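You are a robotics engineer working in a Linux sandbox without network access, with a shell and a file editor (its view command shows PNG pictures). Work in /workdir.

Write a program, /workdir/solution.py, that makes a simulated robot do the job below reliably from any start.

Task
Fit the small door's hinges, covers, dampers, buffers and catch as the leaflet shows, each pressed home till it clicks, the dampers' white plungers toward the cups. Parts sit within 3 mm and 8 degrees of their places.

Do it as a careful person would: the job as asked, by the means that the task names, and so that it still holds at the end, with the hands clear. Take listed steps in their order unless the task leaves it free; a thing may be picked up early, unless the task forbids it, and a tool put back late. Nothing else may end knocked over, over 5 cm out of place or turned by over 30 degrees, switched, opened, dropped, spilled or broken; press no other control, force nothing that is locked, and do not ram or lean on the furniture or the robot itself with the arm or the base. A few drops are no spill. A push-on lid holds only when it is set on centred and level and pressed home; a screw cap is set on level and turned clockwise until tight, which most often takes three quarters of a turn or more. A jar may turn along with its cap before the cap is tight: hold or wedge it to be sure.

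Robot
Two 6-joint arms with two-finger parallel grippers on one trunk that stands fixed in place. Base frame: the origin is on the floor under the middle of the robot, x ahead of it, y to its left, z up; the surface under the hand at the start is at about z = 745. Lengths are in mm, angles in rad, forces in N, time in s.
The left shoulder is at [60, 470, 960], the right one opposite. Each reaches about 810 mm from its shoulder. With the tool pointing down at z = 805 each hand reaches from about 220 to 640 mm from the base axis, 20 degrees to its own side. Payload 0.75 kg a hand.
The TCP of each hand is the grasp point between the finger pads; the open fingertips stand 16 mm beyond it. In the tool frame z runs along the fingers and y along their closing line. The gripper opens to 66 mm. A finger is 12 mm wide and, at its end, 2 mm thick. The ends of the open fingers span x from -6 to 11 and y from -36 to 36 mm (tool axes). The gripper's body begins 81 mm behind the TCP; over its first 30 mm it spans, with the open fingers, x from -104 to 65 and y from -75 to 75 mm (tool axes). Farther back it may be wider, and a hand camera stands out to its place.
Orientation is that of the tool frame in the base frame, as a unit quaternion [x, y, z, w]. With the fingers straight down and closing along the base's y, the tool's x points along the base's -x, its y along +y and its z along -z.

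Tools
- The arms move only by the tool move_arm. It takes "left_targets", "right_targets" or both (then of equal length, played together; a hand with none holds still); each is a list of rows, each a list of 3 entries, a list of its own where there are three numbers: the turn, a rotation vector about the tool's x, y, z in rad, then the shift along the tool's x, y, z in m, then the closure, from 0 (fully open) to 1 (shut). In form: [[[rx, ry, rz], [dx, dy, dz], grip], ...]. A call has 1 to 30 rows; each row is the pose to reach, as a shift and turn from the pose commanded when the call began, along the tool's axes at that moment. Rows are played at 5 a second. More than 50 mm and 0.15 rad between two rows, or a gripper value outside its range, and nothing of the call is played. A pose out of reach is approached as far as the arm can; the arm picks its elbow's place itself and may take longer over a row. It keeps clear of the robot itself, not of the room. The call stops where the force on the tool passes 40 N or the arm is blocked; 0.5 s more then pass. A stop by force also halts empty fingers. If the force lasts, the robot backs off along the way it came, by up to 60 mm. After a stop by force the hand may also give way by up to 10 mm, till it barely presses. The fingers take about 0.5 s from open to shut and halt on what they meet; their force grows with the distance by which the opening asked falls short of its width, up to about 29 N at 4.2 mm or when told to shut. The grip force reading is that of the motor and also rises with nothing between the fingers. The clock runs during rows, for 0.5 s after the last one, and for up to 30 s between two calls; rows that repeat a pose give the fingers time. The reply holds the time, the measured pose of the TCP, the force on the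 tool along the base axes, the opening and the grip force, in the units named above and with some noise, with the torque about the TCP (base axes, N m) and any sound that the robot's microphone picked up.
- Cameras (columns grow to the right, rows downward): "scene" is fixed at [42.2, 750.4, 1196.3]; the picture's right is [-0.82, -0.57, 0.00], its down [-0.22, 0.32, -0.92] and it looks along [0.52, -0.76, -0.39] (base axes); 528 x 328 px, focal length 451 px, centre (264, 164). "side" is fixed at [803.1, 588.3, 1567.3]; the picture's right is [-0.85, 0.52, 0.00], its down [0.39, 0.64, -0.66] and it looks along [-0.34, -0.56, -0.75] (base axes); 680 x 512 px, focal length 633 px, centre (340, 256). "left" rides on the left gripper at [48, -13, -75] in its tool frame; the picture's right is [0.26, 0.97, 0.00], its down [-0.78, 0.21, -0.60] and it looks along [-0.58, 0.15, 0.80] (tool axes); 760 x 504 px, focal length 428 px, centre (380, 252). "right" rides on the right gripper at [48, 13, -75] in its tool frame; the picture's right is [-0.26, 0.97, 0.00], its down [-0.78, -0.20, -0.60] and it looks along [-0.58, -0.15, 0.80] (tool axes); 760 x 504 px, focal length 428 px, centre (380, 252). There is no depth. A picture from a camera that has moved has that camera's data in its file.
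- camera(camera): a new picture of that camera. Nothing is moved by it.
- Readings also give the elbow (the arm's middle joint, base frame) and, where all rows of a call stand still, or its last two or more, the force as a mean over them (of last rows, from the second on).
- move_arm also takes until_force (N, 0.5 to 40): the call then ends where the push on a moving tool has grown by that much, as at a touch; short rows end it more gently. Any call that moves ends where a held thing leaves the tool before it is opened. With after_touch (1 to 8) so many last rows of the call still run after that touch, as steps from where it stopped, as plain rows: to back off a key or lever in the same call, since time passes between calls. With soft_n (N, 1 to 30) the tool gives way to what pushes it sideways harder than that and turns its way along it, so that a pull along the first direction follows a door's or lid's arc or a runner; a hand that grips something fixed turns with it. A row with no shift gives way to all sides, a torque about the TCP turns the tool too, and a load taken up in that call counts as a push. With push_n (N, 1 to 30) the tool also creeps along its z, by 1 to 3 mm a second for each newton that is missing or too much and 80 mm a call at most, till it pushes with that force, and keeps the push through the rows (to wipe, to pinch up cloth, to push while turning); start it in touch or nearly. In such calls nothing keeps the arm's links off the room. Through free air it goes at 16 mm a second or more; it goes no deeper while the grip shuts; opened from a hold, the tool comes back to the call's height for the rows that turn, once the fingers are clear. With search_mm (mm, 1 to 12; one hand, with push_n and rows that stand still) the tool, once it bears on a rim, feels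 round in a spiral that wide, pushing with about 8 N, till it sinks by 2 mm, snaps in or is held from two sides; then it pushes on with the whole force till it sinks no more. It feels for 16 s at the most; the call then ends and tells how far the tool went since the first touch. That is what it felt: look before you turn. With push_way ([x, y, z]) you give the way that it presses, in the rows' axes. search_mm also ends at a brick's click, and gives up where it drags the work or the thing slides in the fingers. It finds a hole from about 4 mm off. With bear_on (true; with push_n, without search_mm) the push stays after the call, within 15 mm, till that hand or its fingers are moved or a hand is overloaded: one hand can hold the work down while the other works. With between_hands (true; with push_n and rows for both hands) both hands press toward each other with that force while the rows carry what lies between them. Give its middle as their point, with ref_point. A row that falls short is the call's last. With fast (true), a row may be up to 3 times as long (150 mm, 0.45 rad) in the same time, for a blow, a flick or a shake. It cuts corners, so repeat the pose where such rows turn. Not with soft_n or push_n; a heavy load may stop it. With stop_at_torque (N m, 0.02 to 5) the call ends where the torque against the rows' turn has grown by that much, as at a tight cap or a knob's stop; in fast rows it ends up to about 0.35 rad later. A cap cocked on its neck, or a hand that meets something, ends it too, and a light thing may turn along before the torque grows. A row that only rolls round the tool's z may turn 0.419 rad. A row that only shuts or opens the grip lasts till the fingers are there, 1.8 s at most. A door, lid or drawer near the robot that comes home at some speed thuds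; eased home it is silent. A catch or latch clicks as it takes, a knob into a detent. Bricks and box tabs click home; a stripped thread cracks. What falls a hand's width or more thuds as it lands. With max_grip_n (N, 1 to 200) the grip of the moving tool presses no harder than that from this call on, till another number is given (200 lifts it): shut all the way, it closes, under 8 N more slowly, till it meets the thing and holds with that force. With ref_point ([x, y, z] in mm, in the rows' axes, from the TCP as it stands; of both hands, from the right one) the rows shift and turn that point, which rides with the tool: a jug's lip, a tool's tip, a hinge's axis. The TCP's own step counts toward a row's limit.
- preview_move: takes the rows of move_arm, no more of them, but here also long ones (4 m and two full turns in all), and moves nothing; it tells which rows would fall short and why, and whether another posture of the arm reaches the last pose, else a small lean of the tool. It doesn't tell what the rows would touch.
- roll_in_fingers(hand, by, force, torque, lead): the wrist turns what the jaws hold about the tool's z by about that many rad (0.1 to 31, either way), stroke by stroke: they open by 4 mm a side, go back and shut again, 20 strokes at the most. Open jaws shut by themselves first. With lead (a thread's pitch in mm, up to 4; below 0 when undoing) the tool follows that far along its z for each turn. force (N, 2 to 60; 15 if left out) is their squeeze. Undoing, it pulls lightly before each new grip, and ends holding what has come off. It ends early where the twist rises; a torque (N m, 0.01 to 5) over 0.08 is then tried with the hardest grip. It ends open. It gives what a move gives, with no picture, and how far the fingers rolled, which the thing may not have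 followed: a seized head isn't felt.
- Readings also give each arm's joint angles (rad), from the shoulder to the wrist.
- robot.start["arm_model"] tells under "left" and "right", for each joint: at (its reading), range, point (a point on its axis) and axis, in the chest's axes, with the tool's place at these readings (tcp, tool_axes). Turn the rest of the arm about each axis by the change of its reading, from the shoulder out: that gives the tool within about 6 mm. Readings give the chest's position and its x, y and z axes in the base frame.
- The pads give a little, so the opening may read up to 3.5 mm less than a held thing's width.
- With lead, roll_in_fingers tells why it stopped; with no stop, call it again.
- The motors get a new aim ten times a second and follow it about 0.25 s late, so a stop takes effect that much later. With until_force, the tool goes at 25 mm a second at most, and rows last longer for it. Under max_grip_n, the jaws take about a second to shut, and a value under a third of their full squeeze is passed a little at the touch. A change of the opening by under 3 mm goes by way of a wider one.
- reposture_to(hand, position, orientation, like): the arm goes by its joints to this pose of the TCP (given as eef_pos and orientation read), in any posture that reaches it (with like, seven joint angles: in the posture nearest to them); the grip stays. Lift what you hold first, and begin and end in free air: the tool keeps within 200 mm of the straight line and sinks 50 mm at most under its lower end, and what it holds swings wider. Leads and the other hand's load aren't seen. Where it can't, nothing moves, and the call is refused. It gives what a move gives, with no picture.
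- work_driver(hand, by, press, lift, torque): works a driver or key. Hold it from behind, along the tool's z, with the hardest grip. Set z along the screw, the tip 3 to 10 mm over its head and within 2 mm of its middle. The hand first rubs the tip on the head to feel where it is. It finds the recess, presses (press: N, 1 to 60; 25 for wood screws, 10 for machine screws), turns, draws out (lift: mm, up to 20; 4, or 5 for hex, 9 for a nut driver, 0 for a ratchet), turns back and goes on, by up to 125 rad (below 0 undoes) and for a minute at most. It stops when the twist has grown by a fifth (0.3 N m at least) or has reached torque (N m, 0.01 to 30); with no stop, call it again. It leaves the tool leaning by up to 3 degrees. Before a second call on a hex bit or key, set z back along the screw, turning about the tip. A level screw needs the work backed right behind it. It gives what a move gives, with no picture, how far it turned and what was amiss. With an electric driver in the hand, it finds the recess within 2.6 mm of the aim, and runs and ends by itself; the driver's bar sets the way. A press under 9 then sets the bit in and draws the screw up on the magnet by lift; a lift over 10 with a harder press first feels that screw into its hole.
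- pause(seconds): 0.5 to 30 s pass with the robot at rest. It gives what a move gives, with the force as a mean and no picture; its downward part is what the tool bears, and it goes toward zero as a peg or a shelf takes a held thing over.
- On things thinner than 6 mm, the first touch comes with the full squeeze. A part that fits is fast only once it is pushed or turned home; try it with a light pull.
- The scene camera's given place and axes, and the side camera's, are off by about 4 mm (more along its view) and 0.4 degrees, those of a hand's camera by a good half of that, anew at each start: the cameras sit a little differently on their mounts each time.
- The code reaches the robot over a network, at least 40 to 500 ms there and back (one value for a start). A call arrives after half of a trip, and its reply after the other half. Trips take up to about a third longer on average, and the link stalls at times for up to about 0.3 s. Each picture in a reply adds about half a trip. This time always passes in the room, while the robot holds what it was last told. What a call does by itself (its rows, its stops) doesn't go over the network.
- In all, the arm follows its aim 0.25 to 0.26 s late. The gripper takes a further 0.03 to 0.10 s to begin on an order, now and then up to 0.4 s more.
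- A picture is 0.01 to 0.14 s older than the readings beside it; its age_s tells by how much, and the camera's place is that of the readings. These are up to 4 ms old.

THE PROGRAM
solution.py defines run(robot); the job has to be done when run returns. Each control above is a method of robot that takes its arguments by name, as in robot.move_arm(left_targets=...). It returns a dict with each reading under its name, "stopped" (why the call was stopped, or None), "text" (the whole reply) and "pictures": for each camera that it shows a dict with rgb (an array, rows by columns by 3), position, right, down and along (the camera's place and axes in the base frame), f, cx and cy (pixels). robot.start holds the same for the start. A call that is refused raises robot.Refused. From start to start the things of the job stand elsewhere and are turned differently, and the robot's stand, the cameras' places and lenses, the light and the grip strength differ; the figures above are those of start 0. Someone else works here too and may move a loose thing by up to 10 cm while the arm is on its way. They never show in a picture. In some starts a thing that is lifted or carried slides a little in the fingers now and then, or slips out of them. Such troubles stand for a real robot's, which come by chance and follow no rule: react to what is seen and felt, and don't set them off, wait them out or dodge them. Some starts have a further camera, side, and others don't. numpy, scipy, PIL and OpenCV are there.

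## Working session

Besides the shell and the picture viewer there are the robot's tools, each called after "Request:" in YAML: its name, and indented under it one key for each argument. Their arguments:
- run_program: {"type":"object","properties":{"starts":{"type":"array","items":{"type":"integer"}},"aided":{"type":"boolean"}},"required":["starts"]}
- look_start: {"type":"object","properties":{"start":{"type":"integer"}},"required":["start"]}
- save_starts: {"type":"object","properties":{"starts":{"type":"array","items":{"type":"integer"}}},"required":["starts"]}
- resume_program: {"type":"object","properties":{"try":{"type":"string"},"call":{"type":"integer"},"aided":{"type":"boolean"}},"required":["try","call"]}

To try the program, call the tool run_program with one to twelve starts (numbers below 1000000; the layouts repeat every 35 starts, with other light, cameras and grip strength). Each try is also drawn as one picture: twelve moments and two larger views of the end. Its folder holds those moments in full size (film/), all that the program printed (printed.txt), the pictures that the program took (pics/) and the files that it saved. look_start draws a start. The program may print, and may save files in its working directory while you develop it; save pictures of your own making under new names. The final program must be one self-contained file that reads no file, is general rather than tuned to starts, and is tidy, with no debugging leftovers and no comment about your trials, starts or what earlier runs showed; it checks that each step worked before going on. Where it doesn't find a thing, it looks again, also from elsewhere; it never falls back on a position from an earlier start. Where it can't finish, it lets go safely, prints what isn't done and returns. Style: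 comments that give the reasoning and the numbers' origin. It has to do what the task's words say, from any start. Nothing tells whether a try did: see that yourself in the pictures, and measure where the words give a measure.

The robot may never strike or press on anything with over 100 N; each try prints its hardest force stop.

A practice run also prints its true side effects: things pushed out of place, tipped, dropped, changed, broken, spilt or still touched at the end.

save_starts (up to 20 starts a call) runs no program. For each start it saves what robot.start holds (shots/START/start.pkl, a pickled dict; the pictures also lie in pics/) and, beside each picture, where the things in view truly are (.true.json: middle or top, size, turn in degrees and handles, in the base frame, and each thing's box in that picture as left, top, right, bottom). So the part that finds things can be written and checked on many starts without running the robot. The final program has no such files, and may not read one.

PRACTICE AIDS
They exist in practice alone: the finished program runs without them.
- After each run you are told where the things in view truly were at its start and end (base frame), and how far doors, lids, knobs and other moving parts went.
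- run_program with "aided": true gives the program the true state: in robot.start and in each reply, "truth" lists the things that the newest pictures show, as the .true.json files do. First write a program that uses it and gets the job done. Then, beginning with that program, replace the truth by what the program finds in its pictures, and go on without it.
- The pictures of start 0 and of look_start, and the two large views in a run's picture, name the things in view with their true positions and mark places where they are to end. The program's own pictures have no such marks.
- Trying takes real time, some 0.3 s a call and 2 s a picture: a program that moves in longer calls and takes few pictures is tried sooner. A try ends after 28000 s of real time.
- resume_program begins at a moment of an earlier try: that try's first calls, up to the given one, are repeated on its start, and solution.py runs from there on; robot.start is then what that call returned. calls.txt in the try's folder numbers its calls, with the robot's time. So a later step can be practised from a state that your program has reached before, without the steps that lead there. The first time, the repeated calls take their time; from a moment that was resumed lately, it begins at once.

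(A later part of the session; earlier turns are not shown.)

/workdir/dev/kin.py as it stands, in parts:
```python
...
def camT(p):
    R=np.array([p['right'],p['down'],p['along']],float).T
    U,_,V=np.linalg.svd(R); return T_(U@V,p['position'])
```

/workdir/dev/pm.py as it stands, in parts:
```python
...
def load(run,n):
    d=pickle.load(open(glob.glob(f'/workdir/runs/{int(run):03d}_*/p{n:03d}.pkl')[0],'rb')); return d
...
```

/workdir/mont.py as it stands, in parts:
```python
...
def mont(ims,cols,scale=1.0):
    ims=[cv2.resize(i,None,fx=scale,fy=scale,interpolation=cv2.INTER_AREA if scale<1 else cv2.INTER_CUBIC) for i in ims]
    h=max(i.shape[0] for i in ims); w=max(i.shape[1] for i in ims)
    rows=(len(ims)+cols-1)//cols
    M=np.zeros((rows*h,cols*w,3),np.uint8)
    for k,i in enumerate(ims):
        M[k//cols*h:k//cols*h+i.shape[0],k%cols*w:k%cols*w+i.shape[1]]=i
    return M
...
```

View /workdir/v/a.png

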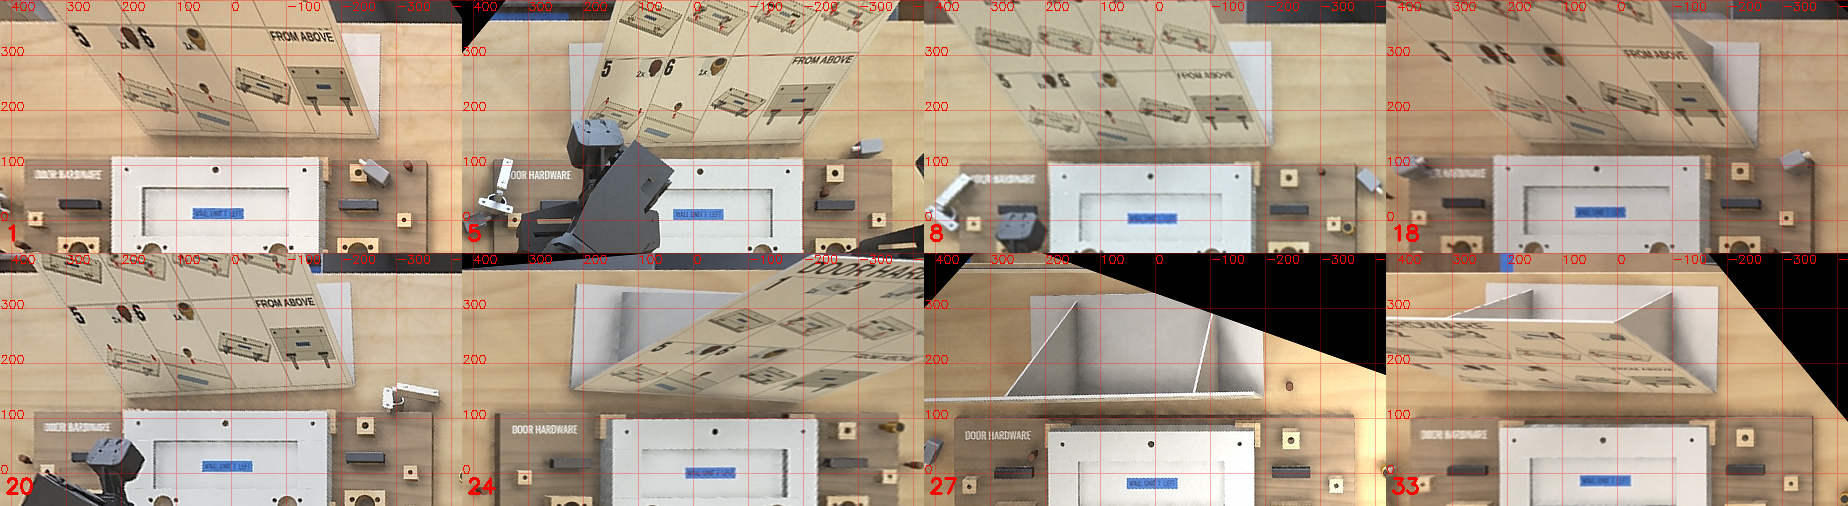

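```bash
mkdir -p /workdir/src; cd /workdir/src
cat > a_geom.py <<'E'
import itertools

import cv2
import numpy as np
from scipy.spatial import ConvexHull

HANDS = ('left', 'right')
X, Y, Z = np.eye(3)


# ---------------------------------------------------------------- geometry

def rot(vector):
    return cv2.Rodrigues(np.array(vector, float))[0]


def turn(axis, degrees):
    return rot(np.asarray(axis) * np.radians(degrees))


def rotvec(R):
    return cv2.Rodrigues(np.ascontiguousarray(R))[0].ravel()


def pose(R=np.eye(3), p=(0, 0, 0)):
    T = np.eye(4)
    T[:3, :3], T[:3, 3] = R, p
    return T


def shift(*p):
    return pose(p=np.ravel(p))


def inv(T):
    return pose(T[:3, :3].T, -T[:3, :3].T @ T[:3, 3])


def twist(x):
    """Pose from six numbers: a rotation vector, then a shift."""
    return pose(rot(x[:3]), x[3:])


def untwist(T):
    return np.r_[rotvec(T[:3, :3]), T[:3, 3]]


def adjoint(T):
    """Carries a small twist from T's own frame into its parent frame."""
    A = np.zeros((6, 6))
    A[:3, :3] = A[3:, 3:] = T[:3, :3]
    A[3:, :3] = np.cross(T[:3, 3], T[:3, :3].T).T
    return A


def apply(T, points):
    return points @ T[:3, :3].T + T[:3, 3]


def norm(v):
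    return np.sqrt(np.square(v).sum(-1))


def unit(v):
    return v / np.maximum(norm(v), 1e-9)[..., None]


def angle(a, b):
    return np.degrees(np.arccos(np.clip(unit(a) @ unit(b), -1, 1)))


def spread(degrees, mm):
    """Covariance of a twist; each argument is one number or three."""
    return np.diag(np.r_[np.radians(degrees) * np.ones(3), mm * np.ones(3)] ** 2)


def frame(z, x):
    """Rotation with this z axis and its x axis as near to x as can be."""
    z = unit(np.array(z, float))
    y = unit(np.cross(z, x))
    return np.c_[np.cross(y, z), y, z]


def box(x0, x1, y0, y1, z0, z1):
    return np.array(list(itertools.product((x0, x1), (y0, y1), (z0, z1))), float)


def circle(x, y, z, r, n):
    a = np.arange(n) * 2 * np.pi / n
    return np.c_[x + r * np.cos(a), y + r * np.sin(a), np.full(n, z)]


def lathe(x, y, profile, n=32):
    return np.vstack([circle(x, y, z, r, n) for r, z in profile])


def rounded(x0, x1, y0, y1, z0, z1, r, flat=False):
    """Corner points of a box with rounded edges (flat: only the upright ones)."""
    ways = [(1, 0, 0), (0, 1, 0), (1, 1, 0), (2.4, 1, 0), (1, 2.4, 0)]
    if not flat:
        ways += [(0, 0, 1), (1, 0, 1), (0, 1, 1), (1, 1, 1), (2.4, 0, 1), (1, 0, 2.4), (0, 1, 2.4), (0, 2.4, 1)]
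    low, high = np.array([[x0, y0, z0], [x1, y1, z1]], float)
    half = (high - low) / 2 - [r, r, 0 if flat else r] + r * unit(np.array(ways, float))
    return np.vstack([(low + high) / 2 + sign * half for sign in box(-1, 1, -1, 1, -1, 1)])


class Shape:
    """Convex solids, and the edges that a camera sees on them.

    An edge sample is a row of 13: its point, its step along the edge, the way
    toward its brighter side (or 0), the side it is seen from (or 0), its weight.
    """

    def __init__(self):
        self.solids, self.planes, self.outlined = [], [], []
        self.marks = np.zeros((0, 13))

    def solid(self, points, outlined=False):
        hull = ConvexHull(points)
        distinct = np.unique(hull.equations.round(3), axis=0, return_index=True)[1]
        self.solids.append(points[hull.vertices])
        self.planes.append(hull.equations[distinct])
        if outlined:
            self.outlined.append(self.solids[-1])

    def line(self, a, b, bright=(0, 0, 0), seen=(0, 0, 0), step=2.5, weight=1.):
        a, b = np.array(a, float), np.array(b, float)
        n = max(2, int(norm(b - a) / step))
        points = a + (np.arange(n)[:, None] + .5) / n * (b - a)
        rest = np.tile(np.r_[(b - a) / n, bright, seen, weight], (n, 1))
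        self.marks = np.r_[self.marks, np.c_[points, rest]]

    def ring(self, x, y, z, r, bright=1):
        n = int(8 + 1.8 * r)
        out = circle(0, 0, 0, 1, n)
        along = np.cross(Z, out) * 2 * np.pi * r / n
        self.marks = np.r_[self.marks, np.c_[out * r + [x, y, z], along, out * bright, 0 * out, np.ones(n)]]

    def hides(self, points, eye, slack=.25):
        """Which sight lines from the points to the eye pass through a solid."""
        hidden = np.zeros(len(points), bool)
        ray = eye - points
        length2 = np.square(ray).sum(1)
        for corners, planes in zip(self.solids, self.planes):
            middle = corners.mean(0)
            t = np.clip(((middle - points) * ray).sum(1) / length2, 0, 1)
            near = norm(points + t[:, None] * ray - middle) < norm(corners - middle).max()
            i = np.nonzero(near & ~hidden)[0]
            if len(i):
                rate = ray[i] @ planes[:, :3].T + 1e-9
                t = -(points[i] @ planes[:, :3].T + planes[:, 3] + slack) / rate
                hidden[i] = np.where(rate < 0, t, 0).max(1, initial=0) < np.where(rate > 0, t, 1).min(1)
        return hidden

    def edges(self, T, focal, spacing):
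        """Edge samples for the shape at pose T in a camera's frame."""
        eye = inv(T)[:3, 3]
        rows = [self.marks[((eye - self.marks[:, :3]) * self.marks[:, 9:12]).sum(1) >= 0]]
        for corners in self.outlined:
            seen = apply(T, corners)
            if seen[:, 2].min() < 8:
                continue
            flat = focal * seen[:, :2] / seen[:, 2:]
            first = cv2.convexHull(flat.astype('f4'), returnPoints=False)[:, 0]
            second = np.roll(first, -1)
            length = norm(flat[second] - flat[first])
            ends = np.r_[0, np.cumsum(length)]
            n = max(8, int(ends[-1] / spacing))
            at = (np.arange(n) + .5) * ends[-1] / n
            j = np.searchsorted(ends, at) - 1
            way = (corners[second[j]] - corners[first[j]]) / length[j, None]
            points = corners[first[j]] + way * (at - ends[j])[:, None]
            rows.append(np.c_[points, way * ends[-1] / n, np.zeros((n, 6)), np.ones(n)])
        return np.vstack(rows)
E
cat > b_models.py <<'E'


# ------------------------------------------------------------------ models
# All sizes were measured from hand-camera pictures. The jig's frame has its
# origin in the middle of the door's top, x away from the robot and z up.

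TABLE, BOARD = -31., -19.
CUP_X, CUP_Y = -72.5, 110.
JIG_BLOCKS = [(-95, 95, -180, 180, 0), (59, 89, -260, -230, -7)] + [
    (x0, x1, side * y - half, side * y + half, top) for side in (-1, 1) for x0, x1, y, half, top in (
        (-94, -42.1, 245, 36, -6),            # hinge nest
        (-145.6, -134.2, 245, 8, 6),          # rest for the hinge's arm
        (-107.7, -68.3, 325, 8.3, -8),        # damper rail
        (-20, 3.8, 325, 12, -9))]             # buffer block
JIG_BOXES = [b[:4] + (BOARD, b[4]) for b in JIG_BLOCKS] + [(-172, 105.4, -359.4, 359.4, TABLE, BOARD)] + [
    (*sorted((sx * 61, sx * 103.7)), *sorted((sy * 146, sy * 190.7)), BOARD, -9.2)   # corner blocks
    for sx in (-1, 1) for sy in (-1, 1)] + [
    (11.4, 21.4, y - 24, y + 24, BOARD, -8.5) for y in (-245, 245)]                  # cover rails


def jig_shape():
    shape = Shape()
    for size in JIG_BOXES:
        shape.solid(box(*size))

    def rim(x0, x1, y0, y1, z):
        corners = np.array([[x0, y0, z], [x1, y0, z], [x1, y1, z], [x0, y1, z]], float)
        return [(a, b, np.cross(unit(b - a), Z)) for a, b in zip(corners, np.roll(corners, -1, 0))]

    for block in JIG_BLOCKS:
        for a, b, out in rim(*block):
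            shape.line(a, b, -out, step=3)
    for a, b, out in rim(-172, 105.4, -359.4, 359.4, BOARD):
        shape.line(a, b, out, -out, 6, .5)
        shape.line(a, b, -out, out, 6, .5)
    for a, b, out in rim(-42.8, 42.8, -128, 128, 0):      # the door's sunk panel
        shape.line(a, b, out, -out, 4, .5)
    shape.ring(73, 0, 0, 5.6)
    shape.ring(74, -245, -7, 6.2)
    for s in (-1, 1):
        shape.ring(CUP_X, s * CUP_Y, 0, 17.5)
        shape.ring(-68.1, s * 245, -6, 18.1)
        shape.ring(73, s * 155, 0, 3.7)
        shape.ring(-8.1, s * 325, -9, 4.2)
        for t in (-1, 1):
            shape.ring(CUP_X + 9.5, s * CUP_Y + t * 22.5, 0, 4.1)
            shape.ring(-58.6, s * 245 + t * 22.5, -6, 4.75)
            corner = [t * 103.7, s * 190.7, -9.2]
            shape.line([t * 103.7, s * 146, -9.2], corner, -t * X)
            shape.line([t * 61, s * 190.7, -9.2], corner, -s * Y)
    return shape


JIG = jig_shape()
FINGER_TIP = 15.      # how far the fingers reach along the tool's z


def finger_section(z):
    """A finger is a wedge: its x range, and its inner and outer y, at this tool z."""
    back = FINGER_TIP - z
    return -1.4 - .355 * back, 8.6 + .198 * back, -.26 + .1 * back, 1.57 + .45 * back


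def finger_shape(opening):
    shape = Shape()
    for s in (-1, 1):
        def corners(z):
            x0, x1, inner, outer = finger_section(z)
            return np.array([[x, s * (opening / 2 + y), z] for y in (inner, outer) for x in (x0, x1)])

        tip, root = corners(FINGER_TIP), corners(-37)
        shape.solid(np.r_[tip, corners(-62)])
        shape.solid(lathe(17.5, -52, [(11, s * (opening / 2 + y)) for y in (5, 30)], 12)[:, [0, 2, 1]])
        shape.line(tip[0], tip[1], Z, step=1)
        shape.line(tip[1], tip[3], Z)
        shape.line(tip[0], root[0], -X, -s * Y, 1.8)
        shape.line(tip[3], root[3], s * Y, step=1.8)
        shape.line(tip[1], root[1], seen=-s * Y, weight=.5)
        for x in (9.27, -9.77):       # the window in the inner face
            shape.line([2.5, s * (opening / 2 + 1.5), -2.8], [x, root[0, 1], -37], seen=-s * Y, weight=.5)
    return shape
E
cat > c_view.py <<'E'


# ---------------------------------------------------------------- pictures

def robust(residual, scale):
    return 1 / (1 + (residual / scale) ** 2) ** 2


class View:
    """One picture, with the camera's pose in the jig's frame and that pose's covariance."""

    SPACING = 4.      # pixels between edge samples that count as independent

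    def __init__(self, picture):
        self.rgb, self.focal = picture['rgb'], picture['f']
        self.centre = np.array([picture['cx'], picture['cy']]) - .5
        self.image = cv2.GaussianBlur(self.rgb.astype('f4'), (0, 0), .7)
        self.free = np.zeros(self.rgb.shape[:2], 'u1')      # pixels that may be measured
        self.free[4:-4, 4:-4] = 1
        self.pose = pose(frame(picture['along'], picture['right']), picture['position'])
        self.doubt = spread(.5, 5)
        self.blockers = []       # (shape, pose in the camera's frame) of what may stand in the way
        self.slopes = None

    def pixels(self, points):
        return self.focal * points[..., :2] / np.maximum(points[..., 2:], 1e-3) + self.centre

    def project(self, points):
        return self.pixels(apply(inv(self.pose), points))

    def ray(self, pixel):
        return self.pose[:3, :3] @ unit(np.r_[pixel - self.centre, self.focal])

    def usable(self, pixels):
        height, width = self.free.shape
        return self.free[np.clip(pixels[..., 1] + .5, 0, height - 1).astype(int),
                         np.clip(pixels[..., 0] + .5, 0, width - 1).astype(int)] > 0

    def paint(self, canvas, shape, T, value=1, margin=0, to_canvas=lambda pixels: pixels):
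        """Fills the outline of the shape, which stands at T in the camera's frame."""
        for corners in shape.solids:
            seen = apply(T, corners)
            if seen[:, 2].min() > 1:
                hull = cv2.convexHull((to_canvas(self.pixels(seen)) * 8).astype('i4'))
                cv2.fillConvexPoly(canvas, hull, value, cv2.LINE_8, 3)
                if margin:
                    cv2.polylines(canvas, [hull], True, value, 2 * margin, cv2.LINE_8, 3)

    def samples(self, shape, T, blockers=()):
        """The edge samples in sight: point, pixel, normal, whether that points to the bright side, weight."""
        rows = shape.edges(T, self.focal, self.SPACING)
        seen = apply(T, rows[:, :3])
        rows = rows[(seen[:, 2] > 10) & self.usable(self.pixels(seen))]
        rows = rows[~shape.hides(rows[:, :3], inv(T)[:3, 3])]
        for other, place in blockers:
            rows = rows[~other.hides(apply(inv(place) @ T, rows[:, :3]), inv(place)[:3, 3], -.4)]
        seen = apply(T, rows[:, :3])
        pixel = self.pixels(seen)
        along = (self.pixels(seen + .01 * rows[:, 3:6] @ T[:3, :3].T) - pixel) * 100
        bright = self.pixels(seen + .01 * rows[:, 6:9] @ T[:3, :3].T) - pixel
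        normal = unit(along[:, ::-1] * [1, -1])
        normal[(bright * normal).sum(1) < 0] *= -1
        weight = rows[:, 12] * np.minimum(norm(along) / self.SPACING, 1)
        return seen, pixel, normal, rows[:, 6:9].any(1), weight

    def find_edges(self, pixel, normal, signed, reach):
        """Offset along each normal to the likeliest edge within about reach pixels, and its contrast."""
        per_pixel = 2 if reach < 5 else 1
        steps = np.arange(-int(reach + 2.5) * per_pixel, int(reach + 2.5) * per_pixel + 1) / per_pixel
        spots = (pixel[:, None] + steps[:, None] * normal[:, None]).astype('f4')
        aside = (normal[:, ::-1] * [1, -1]).astype('f4')[:, None]
        colour = sum(cv2.remap(self.image, spots + d * aside, None, cv2.INTER_LINEAR,
                               borderMode=cv2.BORDER_REPLICATE) for d in (-1.2, 0, 1.2)) / 3
        change = (colour[:, 2 * per_pixel:] - colour[:, :-2 * per_pixel]) / 2
        grey = change.mean(2)
        tint = 1.2 * norm(change - grey[..., None])
        contrast = np.where(signed[:, None] & (grey < 0), tint * (grey > -tint), np.hypot(grey, tint))
        contrast *= self.usable(spots[:, per_pixel:-per_pixel])
        before, here, after = contrast[:, :-2], contrast[:, 1:-1], contrast[:, 2:]
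        steps = steps[per_pixel + 1:-per_pixel - 1]
        merit = ((here >= before) & (here > after)) * here / (here + 6) * np.exp(-.5 * (steps / (.8 * reach)) ** 2)
        best = np.arange(len(pixel)), merit.argmax(1)
        a, b, c = before[best], here[best], after[best]
        peak = np.clip(.5 * (a - c) / np.minimum(a - 2 * b + c, -1e-6), -.5, .5)
        return steps[best[1]] + peak / per_pixel, b * (merit[best] > 0)

    def measure(self, shape, T, reach, blockers=()):
        """Linear equations for a twist of the shape in the camera's frame.

        Gives their rows, their right sides (pixels), their weights, and the
        weight that they would have in all if every edge were found.
        """
        seen, pixel, normal, signed, weight = self.samples(shape, T, blockers)
        if len(seen) == 0:
            return np.zeros((0, 6)), np.zeros(0), np.zeros(0), 0.
        offset, contrast = self.find_edges(pixel, normal, signed, reach)
        rate = np.c_[normal, -(normal * seen[:, :2]).sum(1) / seen[:, 2]] * self.focal / seen[:, 2:]
        return np.c_[np.cross(seen, rate), rate], offset, weight * contrast ** 2 / (contrast ** 2 + 9), weight.sum()

    def glance(self, seen, normal, weight):
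        """Rough match of edge samples in many placings at once (placings x samples x 3)."""
        if self.slopes is None:
            grey = cv2.resize(self.image.mean(2), None, fx=.5, fy=.5, interpolation=cv2.INTER_AREA)
            free = cv2.resize(self.free.astype('f4'), grey.shape[::-1]) > .99
            gx, gy = cv2.Scharr(grey, -1, 1, 0) / 32, cv2.Scharr(grey, -1, 0, 1) / 32
            size = np.hypot(gx, gy) + 1e-6
            self.slopes = []
            for way in np.arange(12) * np.pi / 6:
                match = np.maximum((gx * np.cos(way) + gy * np.sin(way)) / size, 0) ** 8 * free / (1 + 36 / size ** 2)
                match = cv2.GaussianBlur(cv2.dilate(match.astype('f4'), np.ones((3, 3))), (0, 0), 1.5)
                self.slopes.append((match - .7 * cv2.blur(match, (25, 25))) * free)
            self.slopes = np.array(self.slopes)
        pixel = np.clip(self.pixels(seen) / 2 + .25, 0, np.array(self.slopes.shape[:0:-1]) - 1).astype(int)
        way = np.round(np.arctan2(normal[:, 1], normal[:, 0]) * 6 / np.pi).astype(int) % 12
        return self.slopes[way, pixel[..., 1], pixel[..., 0]] @ weight

    def settle(self, shape, first, expected, doubt, reaches):
        """Fits the camera's pose to a shape, from a first guess and with a prior.

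        Gives the weight of the edges that matched, their share of all, the pose,
        and the information that the picture alone holds about it.
        """
        prior, camera = np.linalg.inv(doubt), first
        for reach in reaches:
            rows, offset, weight, total = self.measure(shape, inv(camera), reach)
            error, step = untwist(inv(camera) @ expected), np.zeros(6)
            for scale in (1, .6, .4):
                weighted = rows.T * (.5 * weight * robust(offset - rows @ step, max(scale * reach, .9)))
                step = np.linalg.solve(weighted @ rows + prior, weighted @ offset - prior @ error)
            camera = camera @ inv(twist(step))
        matched = weight @ np.exp(-.5 * ((offset - rows @ step) / .8) ** 2)
        return matched, matched / max(total, 1), camera, weighted @ rows

    def locate(self):
        """Fits the camera to the jig. While its pose is in much doubt, many turns of it are tried."""
        blur = np.sqrt(self.doubt.diagonal()[:3].max() + self.doubt.diagonal()[3:].max() / 250 ** 2)
        guesses, reaches = [self.pose], (6, 4, 2, 2)
        seen, _, normal, _, weight = self.samples(JIG, inv(self.pose))
        if blur * self.focal > 3 and len(seen) > 20:
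            few = slice(None, None, max(1, len(seen) // 250))
            side = np.arange(-10, 11) * min(.012, blur / 3.5)
            turns = np.array(list(itertools.product(side, side, side[1::3])))
            score = self.glance(np.array([seen[few] @ rot(t).T for t in turns]), normal[few], weight[few])
            reaches = (12, 8) + reaches
            for _ in range(6 if blur > .015 else 2):
                best = turns[score.argmax()]
                score[np.abs((turns - best) * [1, 1, .4]).max(1) < .025] = -np.inf
                guesses.append(self.pose @ pose(rot(-best)))
        return max((self.settle(JIG, g, self.pose, self.doubt, reaches) for g in guesses), key=lambda fit: fit[0])


def find_jig(pictures):
    """The jig's pose in the base frame, from the fixed cameras (to about 10 mm), or None."""
    views = [View(pictures[name]) for name in ('scene', 'side') if name in pictures]
    # Wherever both arms can work on it, on a table at the height that the task gives.
    middle = np.array([570, 0, 745 - TABLE])
    grid = np.array(list(itertools.product(range(-150, 151, 5), range(-220, 221, 5), [0])))
    guesses = []
    for yaw in range(-12, 13, 3):
        score = 0
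        for view in views:
            seen, _, normal, _, weight = view.samples(JIG, inv(view.pose) @ pose(turn(Z, yaw), middle))
            few = slice(None, None, max(1, len(seen) // 300))
            if len(seen):
                score = score + view.glance(seen[few] + (grid @ view.pose[:3, :3])[:, None], normal[few], weight[few])
        guesses.append((np.max(score), pose(turn(Z, yaw), middle + grid[np.argmax(score)])))
    best = 0, None
    for _, jig in sorted(guesses, key=lambda guess: -guess[0])[:3]:
        fits = [v.settle(JIG, inv(jig) @ v.pose, inv(jig) @ v.pose, spread(1, 12), (6, 4, 3, 2, 2)) for v in views]
        matched = np.array([fit[0] for fit in fits])
        if matched.sum() > max(best[0], 40):
            # The jig lies flat, so only its turn about the upright is kept.
            found = [untwist(view.pose @ inv(fit[2])) for view, fit in zip(views, fits)]
            best = matched.sum(), twist(matched @ found / matched.sum() * [0, 0, 1, 1, 1, 1])
    return best[1]
E
cat > ../dev/lib.py <<'E'
import glob,sys
_src=''.join(open(f).read() for f in sorted(glob.glob('/workdir/src/[a-y]_*.py')))
import linecache; linecache.cache['SOL']=(len(_src),None,_src.splitlines(True),'SOL')
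exec(compile(_src,'SOL','exec'))
np.set_printoptions(precision=2,suppress=True,linewidth=170)
import pickle,json,time,os
sys.path.insert(0,'/workdir'); from mont import mont
def start(s): return pickle.load(open(f'/workdir/shots/{s%35}/start.pkl','rb'))
def truth(s):
    th={}
    for f in glob.glob(f'/workdir/shots/{s%35}/pics/*.true.json'):
        for t in json.load(open(f))['things']: th[(t['name'],tuple(t['centre']))]=t
    return list(th.values())
def door(s):
    c=np.mean([t['centre'] for t in truth(s) if t['name']=='cup cover'],0); return np.array([c[0]-17,c[1],776.])
def draw(v,items,sc=1,col=(255,0,0),blockers=()):
    im=cv2.resize(v.rgb,None,fx=sc,fy=sc,interpolation=cv2.INTER_CUBIC)
    for shape,T in items:
        for p in (v.samples(shape,T,blockers)[1]+.5)*sc-.5: cv2.circle(im,tuple(int(a) for a in p*16),10 if sc<2 else 14,col,-1,cv2.LINE_AA,4)
    return im[...,::-1].copy()
def save(name,ims,cols,sc=1): cv2.imwrite(f'/workdir/v/{name}.png',mont(ims,cols,sc))
E
cd ../dev; cat > t.py <<'E'
from lib import *
for s in range(35):
    d=start(s); t=time.time(); o=[]
    for P in (d['pictures'],{'scene':d['pictures']['scene']}):
        J=find_jig(P); o.append(None if J is None else np.r_[J[:3,3]-door(s),np.degrees(rotvec(J[:3,:3])[2])].round(1))
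    print(s,*o,round(time.time()-t,1))
E
python3 t.py
```

```text
0 [ 4.3 -0.   2.1  0.3] [4.8 2.  0.8 0.4] 2.4
1 [-2.5  2.2  2.5 -0.1] [-1.7  2.   7.5 -0.1] 2.3
2 [ 0.4  0.4  3.6 -0.1] [ 3.5  2.5 -0.6 -0.2] 2.3
3 [-4.2 -4.2 -0.8  0.1] [-13.  -11.   -3.    0.2] 2.3
4 [ 0.  -0.2  0.3  0.2] [3.9 2.3 2.7 0.1] 2.3
5 [-3.1  2.9 -1.7  0.1] [-6.5  0.3 -0.9  0.1] 2.3
6 [-4.   2.1  1.1  0.1] [-0.4  5.1 -2.7 -0.1] 2.5
7 [ 1.5  0.5 -2.5  0. ] [ 0.9 -5.2 -6.1  0.1] 2.3
8 [-3.3 -1.6 -3.2 -0.1] [-2.4  2.   0.1 -0.1] 2.3
9 [ 2.  -2.4 -2.4  0.1] [ 3.8 -3.1  1.1  0.1] 2.3
10 [-0.9  2.   0.9  0.1] [-9.5 -3.3 -2.   0.3] 2.4
11 [-0.6 -2.4 -3.6  0. ] [ 1.1 -4.8 -7.  -0. ] 2.3
12 [2.1 1.1 1.4 0.1] [1.  2.6 0.3 0.2] 2.4
13 [ 1.3 -4.3  1.8 -0.2] [ 5.4 -2.5  3.  -0.4] 2.4
14 [-0.1 -3.4  0.6  0. ] [ 0.8 -2.2  4.4  0.1] 2.4
15 [ 3.8 -4.7  1.6 -0.4] [ 4.5 -9.  -1.2 -0.6] 2.6
16 [-0.1  0.9  3.5 -0. ] [1.3 5.9 6.3 0.1] 2.5
17 [-1.6 -1.3  0.4  0. ] [-6.4 -7.2  2.8  0. ] 2.5
18 [-0.4  2.   2.3  0.1] [0.4 6.8 3.2 0.2] 2.4
19 [-2.7  1.   4.9 -0.2] [-6.4  2.8  9.2 -0.3] 2.5
20 [ 0.4 -8.8  0.4 -0.3] [ 1.  -9.7  3.2 -0.4] 2.5
21 [ 1.9  4.4  1.5 -0.2] [-1.7  8.9  2.2 -0.1] 2.5
22 [-4.3 -4.7 -0.7 -0.6] [15.9 -7.7  7.3  0.2] 2.4
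23 [ 0.1  2.5 -1.5  0.1] [ 1.7  4.9 -0.8  0.2] 2.4
24 [ 1.3 -0.8  0.2  0. ] [-2.6 -7.9  0.7  0. ] 2.4
25 [ 4.8 -0.2  2.2 -0.1] [ 7.5  4.5  3.7 -0.1] 2.4
26 [-2.4  1.2  2.9  0.1] [-6.   2.6  4.8  0.3] 2.3
27 [ 2.7 -3.8  0.8 -0. ] [ 6.9 -8.1  4.3 -0.3] 2.4
28 [ 0.9  1.7  3.1 -0.1] [-8.5  2.   2.2 -0.4] 2.6
29 [-4.3  0.3  2.2  0.2] [-5.2 -1.4  6.3  0.3] 2.6
30 [-2.6 -3.5  0.6 -0.1] [-9.2 -0.3 -4.6 -0.1] 2.6
31 [-2.4 -1.9  0.8 -0.2] [-4.5 -5.3  1.3  0.2] 2.5
32 [-2.9  3.   1.  -0.1] [-8.7  2.6 -0.9 -0.2] 2.5
33 [1.5 1.3 1.8 0.2] [ 4.8 -0.1  1.8  0.3] 2.6
34 [ 1.6 -0.1 -3.2  0.1] [ 1.   1.8 -2.4  0.2] 2.4
```

```bash
cd /workdir/dev; cat > t.py <<'E'
from lib import *
p=start(27)['pictures']['side']; c=p['position']-door(27); print(c,np.degrees(np.arctan2(c[0]-133,c[2]+31)))
ims=[]
for s,n in((1,'side'),(33,'side'),(1,'scene'),(18,'scene')):
    v=View(start(s)['pictures'][n]); im=v.rgb[...,::-1].copy(); ims.append(cv2.copyMakeBorder(im,0,512-im.shape[0],0,680-im.shape[1],0))
    print(v.pose[:3,3]-door(s))
save('a',ims,2,.9)
E
python3 t.py
```

```text
[ 566.8 -223.7  743.8] 29.243872136029168
[-442.6 -644.3  702.3]
[ 341.3 -550.9  742.9]
[-578.7  828.4  434.3]
[-543.4  835.8  439.3]
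```

View /workdir/v/a.png

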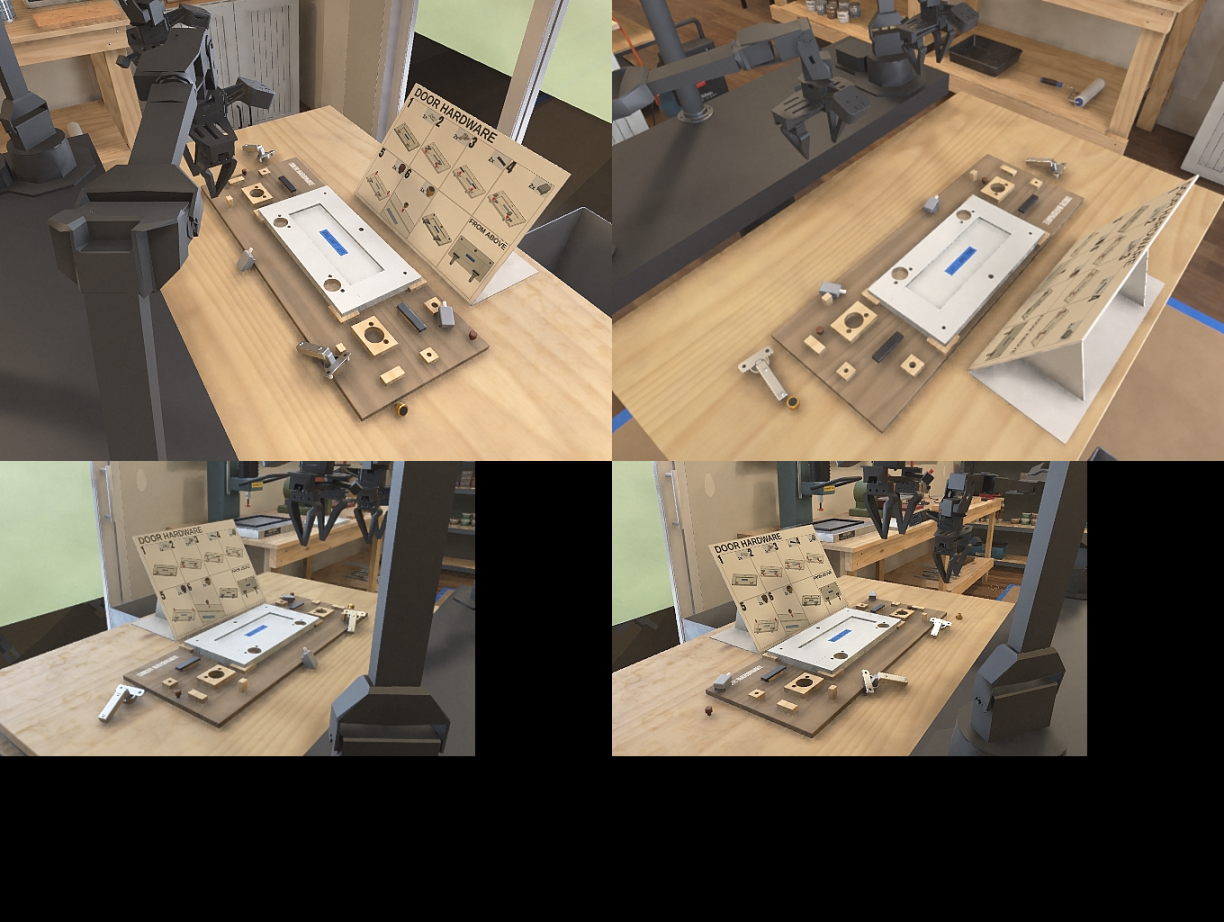

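```bash
cd /workdir/src
cat > d_arm.py <<'E'


# -------------------------------------------------------------------- arms

def upright(lean=0., toward=0., roll=0.):
    """Tool pointing down, its tip leant toward this bearing, then rolled about itself (degrees)."""
    return turn(Z, toward) @ turn(Y, 180 - lean) @ turn(Z, roll)


class Arm:
    """One arm: its kinematics, what its camera has taught about them, and its moves.

    Joint angles here are geometric ones, reckoned from the tool's reading:
    bearing, upper arm from the upright, elbow bend, forearm roll, wrist bend, tool roll.
    """

    AXES = (2, 1, 1, 2, 1, 2)
    # Friction leaves each joint this far (rad) behind its command, whichever way it moves.
    DRAG = np.array([2.3, 18.7, 9., 1.8, 2.6, 1.5]) / 1000
    # N mm per rad, from pressing on the board: the shoulder gives most.
    STIFFNESS = np.array([300, 170, 400, 130, 130, 60]) * 1000.
    # The unknowns: six joint offsets, the camera's twist on its mount, the arm's twist on its stand.
    DOUBT = np.r_[np.radians([2] * 6), np.radians([.3] * 3), [2.5] * 3, np.radians([.1, .1, .6]), [9] * 3]
    SCATTER = spread(.06, .25)       # what those unknowns leave unexplained in the camera's pose

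    def __init__(self, cell, name, jig):
        self.cell, self.name, self.to_jig = cell, name, inv(jig)
        start = cell.robot.start
        model = start['arm_model'][name]
        points = np.array([model['point'][i] for i in (1, 3, 5)] + [model['tcp']])
        self.shoulder = start['chest position'] + points[0] @ np.array(start['chest axes'])
        self.links = norm(np.diff(points, axis=0))
        crank = np.radians(angle(points[1] - points[0], Z)) - model['at'][1]
        self.limits = np.delete(model['range'], 2, 0) + np.array([0, crank, -crank, 0, 0, 0])[:, None] + [.06, -.06]
        self.limits[2, 0] = .33      # nearer to stretched, the arm falls short
        self.limits[4, 0] = .22      # the wrist stays clear of its singular, straight posture
        self.side = 1 if self.shoulder[1] > 0 else -1
        self.mount = inv(self.reading()) @ View(start['pictures'][name]).pose
        self.lens = self.mount       # the camera as the fingers see it; mount is how the joints see it
        self.sightings, self.errors, self.doubt = [], np.zeros(18), np.diag(self.DOUBT ** 2)
        self.drag, self.grip, self.command = self.DRAG.copy(), 0., self.reading()
        self.load = None             # the part in the fingers, and its pose in the tool's frame

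    def reading(self):
        x, y, z, w = unit(np.array(self.cell.reply[self.name + '_orientation'], float))
        half = np.arctan2(norm(np.array([x, y, z])), w)
        return pose(rot(2 * half * unit(np.array([x, y, z]))), self.cell.reply[self.name + '_eef_pos'])

    @property
    def joints(self):
        return self.inverse(self.reading())

    @property
    def opening(self):
        return self.cell.reply[self.name + '_opening']

    def chain(self, joints):
        """The tool's pose in the base frame, and each joint's twist there."""
        R, p, twists = np.eye(3), self.shoulder, []
        for value, axis, link in zip(joints, self.AXES, (0, *self.links[:2], 0, 0, self.links[2])):
            a = R[:, axis]
            twists.append([*a, p[1] * a[2] - p[2] * a[1], p[2] * a[0] - p[0] * a[2], p[0] * a[1] - p[1] * a[0]])
            R = R @ rot(value * (Y if axis == 1 else Z))
            p = p + link * R[:, 2]
        return pose(R, p), np.array(twists).T

    def inverse(self, T):
        upper, fore, hand = self.links
        wrist = T[:3, 3] - hand * T[:3, 2] - self.shoulder
        elbow = np.arccos(np.clip((wrist @ wrist - upper ** 2 - fore ** 2) / (2 * upper * fore), -1, 1))
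        bearing = np.arctan2(wrist[1], wrist[0])
        rise = np.arctan2(norm(wrist[:2]), wrist[2]) - np.arctan2(fore * np.sin(elbow), upper + fore * np.cos(elbow))
        M = (rot(bearing * Z) @ rot((rise + elbow) * Y)).T @ T[:3, :3]
        return np.array([bearing, rise, elbow, np.arctan2(M[1, 2], M[0, 2]),
                         np.arccos(np.clip(M[2, 2], -1, 1)), np.arctan2(M[2, 1], -M[2, 0])])

    def camera(self, joints):
        """Where the camera truly is, in the jig's frame, and how that changes with the unknowns."""
        stand = twist(self.errors[12:])
        T, twists = self.chain(joints + self.errors[:6])
        T = T @ self.mount @ twist(self.errors[6:12])
        camera = stand @ self.to_jig @ T
        return camera, np.c_[adjoint(inv(T)) @ twists, np.eye(6), adjoint(inv(camera))]

    def learn(self, joints, camera, doubt):
        """Refits the unknowns to all camera poses that pictures of the jig have given."""
        self.sightings.append((joints, camera, np.linalg.inv(doubt + self.SCATTER)))
        for _ in range(3 if len(self.sightings) < 12 else 1):
            normal, side = np.diag(self.DOUBT ** -2), -self.errors / self.DOUBT ** 2
            for joints, camera, information in self.sightings:
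                expected, rates = self.camera(joints)
                error = untwist(inv(expected) @ camera)
                trust = 1 if len(self.sightings) < 6 else 1 / (1 + error @ information @ error / 30)
                normal = normal + trust * rates.T @ information @ rates
                side = side + trust * rates.T @ information @ error
            self.doubt = np.linalg.inv(normal)
            self.errors = self.errors + self.doubt @ side

    def tool(self, joints=None):
        """Where the fingers truly are, in the jig's frame."""
        return self.camera(self.joints if joints is None else joints)[0] @ inv(self.lens)

    def solve(self, tool, margin=0.):
        """The joint readings that put the fingers there, or None."""
        stand = twist(self.errors[12:]) @ self.to_jig
        joints = self.inverse(inv(stand) @ tool @ self.lens @ inv(self.mount @ twist(self.errors[6:12])))
        joints -= self.errors[:6]
        return joints if self.room(joints) > margin else None

    def room(self, joints):
        return min((joints - self.limits[:, 0]).min(), (self.limits[:, 1] - joints).min())

    def bearing(self, point):
        """Degrees from the shoulder to a point of the jig's frame."""
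        way = point - apply(self.to_jig, self.shoulder)
        return np.degrees(np.arctan2(way[1], way[0]))

    def play(self, commands, grips=None, **options):
        """Sends joint commands as rows. False if the robot ended the call early."""
        poses = [self.chain(joints)[0] for joints in commands]
        grips = grips or [self.grip] * len(poses)
        for first in range(0, len(poses), 20):      # 20 rows turn by less than half a turn
            steps = [untwist(inv(self.command) @ T) for T in poses[first:first + 20]]
            rows = [[s[:3].tolist(), (s[3:] / 1000).tolist(), float(g)] for s, g in zip(steps, grips[first:])]
            reply = self.cell.call('move_arm', **{self.name + '_targets': rows}, **options)
            self.command, self.grip = poses[first + len(rows) - 1], rows[-1][2]
            if reply['stopped']:
                self.command = self.reading()
                return False
        return True

    def between(self, first, last, stride):
        """Joint commands after first up to last, no more than stride mm and 0.14 rad apart."""
        for n in itertools.count(1):
            commands = np.linspace(first, last, n + 1)
            poses = [self.chain(joints)[0] for joints in commands]
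            steps = np.array([untwist(inv(a) @ b) for a, b in zip(poses, poses[1:])])
            if norm(steps[:, 3:]).max() < stride and norm(steps[:, :3]).max() < .14:
                return list(commands[1:])

    def follow(self, path, stride=45., grip=None):
        """Moves through free air along joint waypoints, leading each joint by its friction.

        At the end the lead is taken back, which stops the joints from creeping on,
        and the command is taken to be where the arm came to rest.
        """
        self.grip = self.grip if grip is None else grip
        joints, commands = self.joints, [self.inverse(self.command)]
        for waypoint in path:
            lead = self.drag * np.clip((waypoint - joints) / .0006, -1, 1)
            if norm((inv(self.chain(joints)[0]) @ self.chain(waypoint)[0])[:3, 3]) > 20:
                commands += self.between(commands[-1], joints + lead + (waypoint - joints) * .08, 45.)
            commands += self.between(commands[-1], waypoint + lead, max(stride, 25.))
            joints = waypoint
        done = self.play(commands[1:] + [commands[-1]] * 2 + [joints])
        self.command = self.reading()
        return done

    def set_grip(self, opening, rows=1, **options):
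        """Sets the fingers to this opening (0: squeeze), with the arm's command as it is."""
        self.grip = float(np.clip(1 - opening / 66, 0, 1))
        return self.play([self.inverse(self.command)] * rows, **options)

    def look(self, picture=None, hiding=()):
        """A picture from this hand, located on the jig. Take it right after a move."""
        view = View(picture or self.cell.robot.camera(camera=self.name)['pictures'][self.name])
        view.pose, rates = self.camera(self.joints)
        view.doubt = rates @ self.doubt @ rates.T + self.SCATTER
        view.paint(view.free, finger_shape(self.opening), inv(self.lens), 0, 7)
        outside = view.free.copy()
        for shape, T in hiding:
            view.paint(view.free, shape, inv(view.pose) @ T, 0, 4)
        matched, share, camera, information = view.locate()
        view.free, view.located = outside, matched > 25 and share > .5
        if view.located:
            # The fit leant on the prior: what the picture says by itself is worked back out of it.
            prior = np.linalg.inv(view.doubt)
            doubt = np.linalg.inv(information + prior / 100)
            alone = view.pose @ twist(doubt @ (information + prior) @ untwist(inv(view.pose) @ camera))
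            if matched > 60:
                self.learn(self.joints, alone, doubt)
            view.pose, view.doubt = camera, np.linalg.inv(information + prior)
        self.cell.note('look', self, view, matched, share)
        return view

    def find_fingers(self, picture):
        """Fits the camera's place on the hand to the open fingers in a picture."""
        view, shape = View(picture), finger_shape(self.opening)
        fits = [view.settle(shape, shift(offset) @ self.lens, self.mount, spread(.25, 2.5), (15, 15, 10, 6, 4, 2, 2))
                for offset in np.r_[box(-2, 2, -2, 2, -2, 2), np.zeros((1, 3))]]
        self.lens = max(fits, key=lambda fit: fit[0])[2]

    def sighting(self, R, target, distance, row):
        """The tool's pose, turned as R, whose camera has the target this far off, in that row of its picture."""
        line = self.lens[:3, :3] @ unit(np.array([0, row - 252, 428.]))
        return pose(R, target - R @ (self.lens[:3, 3] + distance * line))
E
cat > ../dev/exp1.py <<'E'
from lib import *
class Cell:
    def __init__(s,robot):
        s.robot=robot; s.reply=robot.start; s.n=0; s.L=[]; s.label=''
        jig=find_jig(robot.start['pictures']); s.jig=jig
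        s.arms={h:Arm(s,h,jig) for h in HANDS}
        for h,a in s.arms.items(): a.find_fingers(robot.start['pictures'][h]); a.look(robot.start['pictures'][h])
    def call(s,name,**kw):
        s.reply=getattr(s.robot,name)(**kw); r=s.reply
        extra=[l for l in r['text'].split('\n') if not l.startswith(('left','right','time_s','chest','stops so far'))]
        if extra or r['stopped']: print('   >>',r['stopped'],extra)
        return s.reply
    def note(s,what,arm,view,matched,share):
        e=untwist(inv(arm.camera(arm.joints)[0])@view.pose)
        print('look',s.n,s.label,arm.name,int(matched),round(share,2),'res',np.degrees(e[:3]),e[3:])
        cv2.imwrite(f'v{s.n:03d}.png',view.rgb[...,::-1])
        s.L.append(dict(n=s.n,h=arm.name,label=s.label,pose=view.pose,doubt=view.doubt,f=view.focal,opening=arm.opening,lens=arm.lens,joints=arm.joints,located=view.located,matched=matched,share=share)); s.n+=1
        pickle.dump(s.L,open('views.pkl','wb'))
def which(robot):
    p=robot.start['left_eef_pos']+robot.start['right_eef_pos']
    return int(np.argmin([np.abs(np.array(start(s)['left_eef_pos']+start(s)['right_eef_pos'])-p).sum() for s in range(35)]))
def lookat(a,target,roll,dist,row,leans=(0,10,20,30,40,50)):
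    for lean in leans:
        T=a.sighting(upright(lean,a.bearing(target),roll),target,dist,row); q=a.solve(T,.03)
        if q is not None:
            a.follow([q]); e=untwist(inv(T)@a.tool()); return a.look()
    print('no reach',target,roll)
def run(robot):
    c=Cell(robot); s=which(robot); D=door(s); print('layout',s)
    for h,a in c.arms.items():
        other=c.arms['left' if h=='right' else 'right']
        other.follow([other.solve(pose(upright(0,0),[-230,other.side*330,230]))])
        V=[]; c.label='survey'
        for x,y,roll in ((-140,60,-40),(-170,230,20),(-130,390,-30),(40,390,30),(70,260,-20),(0,110,20)):
            V.append(lookat(a,np.array([x,a.side*y,-25.]),-a.side*roll,330,215,(-10,0,10,20,30)))
        l=a.lens; a.find_fingers(dict(robot.start['pictures'][h],rgb=np.mean([v.rgb for v in V if v],0))); print('lens',untwist(inv(l)@a.lens),untwist(inv(a.mount)@a.lens),a.errors[6:12])
        for t in sorted(truth(s),key=lambda t:t['centre'][0]):
            p=np.array(t['centre'])-D
            if t['name'] in('press-in hinge','hinge damper','door buffer','magnet catch') and (p[1]>0)==(a.side>0):
                c.label=f"{t['name'].split()[-1]} {p[0]:.0f} {p[1]:.0f} {p[2]:.0f} {t['tilt']} {t['yaw']}"
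                rolls=(-70,0,70) if a.joints[5]<0 else (70,0,-70)
                if p[0]>60: rolls=[r*.7 for r in rolls]
                for roll in rolls: lookat(a,p,roll,190,170,(0,10,20,30,40,50) if p[0]<40 else (20,30,40,50))
        print('errors',np.degrees(a.errors[:6]),a.errors[6:12],a.errors[12:])
E
cat > ../solution.py <<'E'
import sys; sys.path.insert(0,'/workdir/dev')
from exp1 import run
E
cd ../dev; cat > t.py <<'E'
from exp1 import *
class R: 
    start=start(0)
os.chdir('/tmp'); c=Cell(R); a=c.arms['right']; print(a.links,a.limits,a.joints,a.chain(a.joints)[0]-a.reading(),a.tool(),a.solve(a.tool()),untwist(inv(a.mount)@a.lens),sep='\n')
E
python3 t.py
```

```text
look 0  left 270 0.9 res [-0.  0.  0.] [-0.  0.  0.]
look 1  right 367 0.95 res [ 0. -0. -0.] [0.   0.01 0.  ]
[305.85 299.94 199.72]
[[-2.99  2.99]
 [-1.56  1.36]
 [ 0.33  2.85]
 [-2.99  2.99]
 [ 0.22  2.14]
 [-2.99  2.99]]
[0.94 0.68 0.76 0.   1.71 0.94]
[[ 0. -0.  0.  0.]
 [-0.  0. -0.  0.]
 [ 0. -0.  0.  0.]
 [ 0.  0.  0.  0.]]
[[  -1.      0.01   -0.05 -254.17]
 [   0.01    1.     -0.02   -9.8 ]
 [   0.05   -0.02   -1.    259.73]
 [   0.      0.      0.      1.  ]]
[0.94 0.68 0.76 0.   1.71 0.94]
[ 0.    0.    0.01  0.82  1.04 -0.93]
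```

```bash
cd /workdir; ls src dev | tr '\n' ' '; cat solution.py
```

```text
dev: __pycache__ ba.py cal6.py cal6b.py crop.py dq.py eng.py ex.py ex2.py exp1.py fing.py fing2.py jigba.py jigba2.py kin.py lib.py ortho.py partba.py parts.py pm.py t.py  src: a_geom.py b_models.py c_view.py d_arm.py import sys; sys.path.insert(0,'/workdir/dev')
from exp1 import run
```

Request:
run_program:
  starts: [5]

```text
start 5: the program ran to its end; ended at 117 s after 68 calls; force stops 0; side effects: none; picture: runs/007_start5/film.png
truly, at the start (base frame, mm): press-in hinge middle [603.0, 230.0, 770.0], turned 74.0 degrees; press-in hinge middle [363.0, -155.0, 763.0], turned -158.0 degrees; cup cover middle [570.0, 125.0, 768.0], turned -90.0 degrees; cup cover middle [570.0, -365.0, 768.0], turned -90.0 degrees; hinge damper middle [548.0, 268.0, 755.0], turned 21.0 degrees; hinge damper middle [677.0, -428.0, 755.0], turned 7.0 degrees; door buffer middle [396.0, -81.0, 766.0], turned 160.0 degrees; door buffer middle [597.0, -350.0, 764.0], turned -89.0 degrees; magnet catch middle [385.0, -305.0, 766.0], turned 99.0 degrees; door jig board middle [520.0, -120.0, 763.0], turned -90.0 degrees; small cabinet door middle [553.0, -120.0, 766.0], turned -90.0 degrees
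truly, at the end (base frame, mm): press-in hinge middle [603.0, 230.0, 770.0], turned 74.0 degrees; press-in hinge middle [363.0, -155.0, 763.0], turned -158.0 degrees; cup cover middle [570.0, 125.0, 768.0], turned -90.0 degrees; cup cover middle [570.0, -365.0, 768.0], turned -90.0 degrees; hinge damper middle [548.0, 268.0, 755.0], turned 21.0 degrees; hinge damper middle [677.0, -428.0, 755.0], turned 7.0 degrees; door buffer middle [396.0, -81.0, 766.0], turned 160.0 degrees; door buffer middle [597.0, -350.0, 764.0], turned -89.0 degrees; magnet catch middle [385.0, -305.0, 766.0], turned 99.0 degrees; small cabinet door middle [553.0, -120.0, 766.0], turned -90.0 degrees; door jig board middle [520.0, -120.0, 763.0], turned -90.0 degrees; door leaflet middle [783.0, -112.0, 878.0], turned -88.0 degrees
0 0 160.0 left 44 0.56 res [ 0.03 -0.03 -0.03] [-0.3  -0.02  0.12]
look 11 damper -5 388 -21 180 21.0 left 313 0.82 res [ 0.06 -0.01  0.  ] [-0.25  0.03  0.1 ]
look 12 damper -5 388 -21 180 21.0 left 78 0.82 res [ 0.01 -0.04  0.01] [-0.18 -0.07 -0.14]
look 13 damper -5 388 -21 180 21.0 left 33 0.68 res [ 0.01 -0.01 -0.  ] [-0.22 -0.18 -0.12]
look 14 hinge 50 350 -6 21 74.0 left 42 0.64 res [ 0.02 -0.01 -0.  ] [-0.39 -0.32 -0.01]
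look 15 hinge 50 350 -6 21 74.0 left 49 0.78 res [-0.01 -0.05 -0.03] [-0.48  0.08 -0.03]
look 16 hinge 50 350 -6 21 74.0 left 242 0.8 res [-0.06 -0.04  0.02] [-0.15  0.31 -0.01]
errors [ 0.89 -0.28  0.05 -1.97  1.33 -0.33] [-0.   -0.   -0.   -0.04 -1.    0.98] [-0.    0.01  0.   -0.5   2.22 -2.26]
look 17 survey right 482 0.9 res [-0.    0.01 -0.02] [ 0.    0.02 -0.02]
look 18 survey right 442 0.92 res [-0.05 -0.   -0.02] [-0.01 -0.01 -0.04]
look 19 survey right 327 0.93 res [-0.03  0.01 -0.01] [ 0.03  0.03 -0.02]
look 20 survey right 156 0.87 res [-0.02 -0.01  0.04] [-0.03  0.12 -0.07]
look 21 survey right 408 0.92 res [-0.03  0.    0.06] [ 0.07  0.1  -0.35]
look 22 survey right 634 0.96 res [ 0.03 -0.04  0.07] [ 0.   -0.17  0.14]
lens [ 0.   -0.   -0.    0.02  0.05 -0.04] [-0.   -0.   -0.   -2.09  1.09 -0.24] [ 0.   -0.   -0.   -1.68  0.91  0.45]
look 23 hinge -190 -35 -13 53 -158.0 right 367 0.95 res [0.01 0.01 0.01] [-0.06 -0.17 -0.03]
look 24 hinge -190 -35 -13 53 -158.0 right 363 0.92 res [ 0.01  0.01 -0.04] [-0.02  0.01  0.03]
look 25 hinge -190 -35 -13 53 -158.0 right 59 0.83 res [-0.06  0.01  0.03] [0.32 0.03 0.15]
look 26 catch -168 -185 -10 0 99.0 right 239 0.91 res [-0.   -0.04 -0.01] [-0.16  0.04 -0.01]
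look 27 catch -168 -185 -10 0 99.0 right 397 0.94 res [-0.01  0.02 -0.01] [ 0.04 -0.14 -0.04]
look 28 catch -168 -185 -10 0 99.0 right 358 0.91 res [-0.04  0.    0.02] [-0.06 -0.05  0.02]
look 29 buffer 44 -230 -12 90 -89.0 right 259 0.91 res [-0.02 -0.01  0.04] [-0.08 -0.1   0.12]
look 30 buffer 44 -230 -12 90 -89.0 right 178 0.92 res [-0.02 -0.   -0.03] [-0.    0.05 -0.05]
look 31 buffer 44 -230 -12 90 -89.0 right 289 0.93 res [ 0.05  0.03 -0.05] [ 0.2  -0.02 -0.06]
look 32 damper 124 -308 -21 0 7.0 right 17 0.63 res [0. 0. 0.] [0. 0. 0.]
look 33 damper 124 -308 -21 0 7.0 right 80 0.86 res [-0.01 -0.01  0.01] [0.01 0.04 0.1 ]
look 34 damper 124 -308 -21 0 7.0 right 24 0.78 res [0. 0. 0.] [0. 0. 0.]
errors [ 1.45 -0.09  0.12 -4.33  1.41 -0.58] [ 0.   -0.   -0.   -2.14  1.3  -0.39] [-0.01 -0.    0.    2.73  4.9  -3.71]
```

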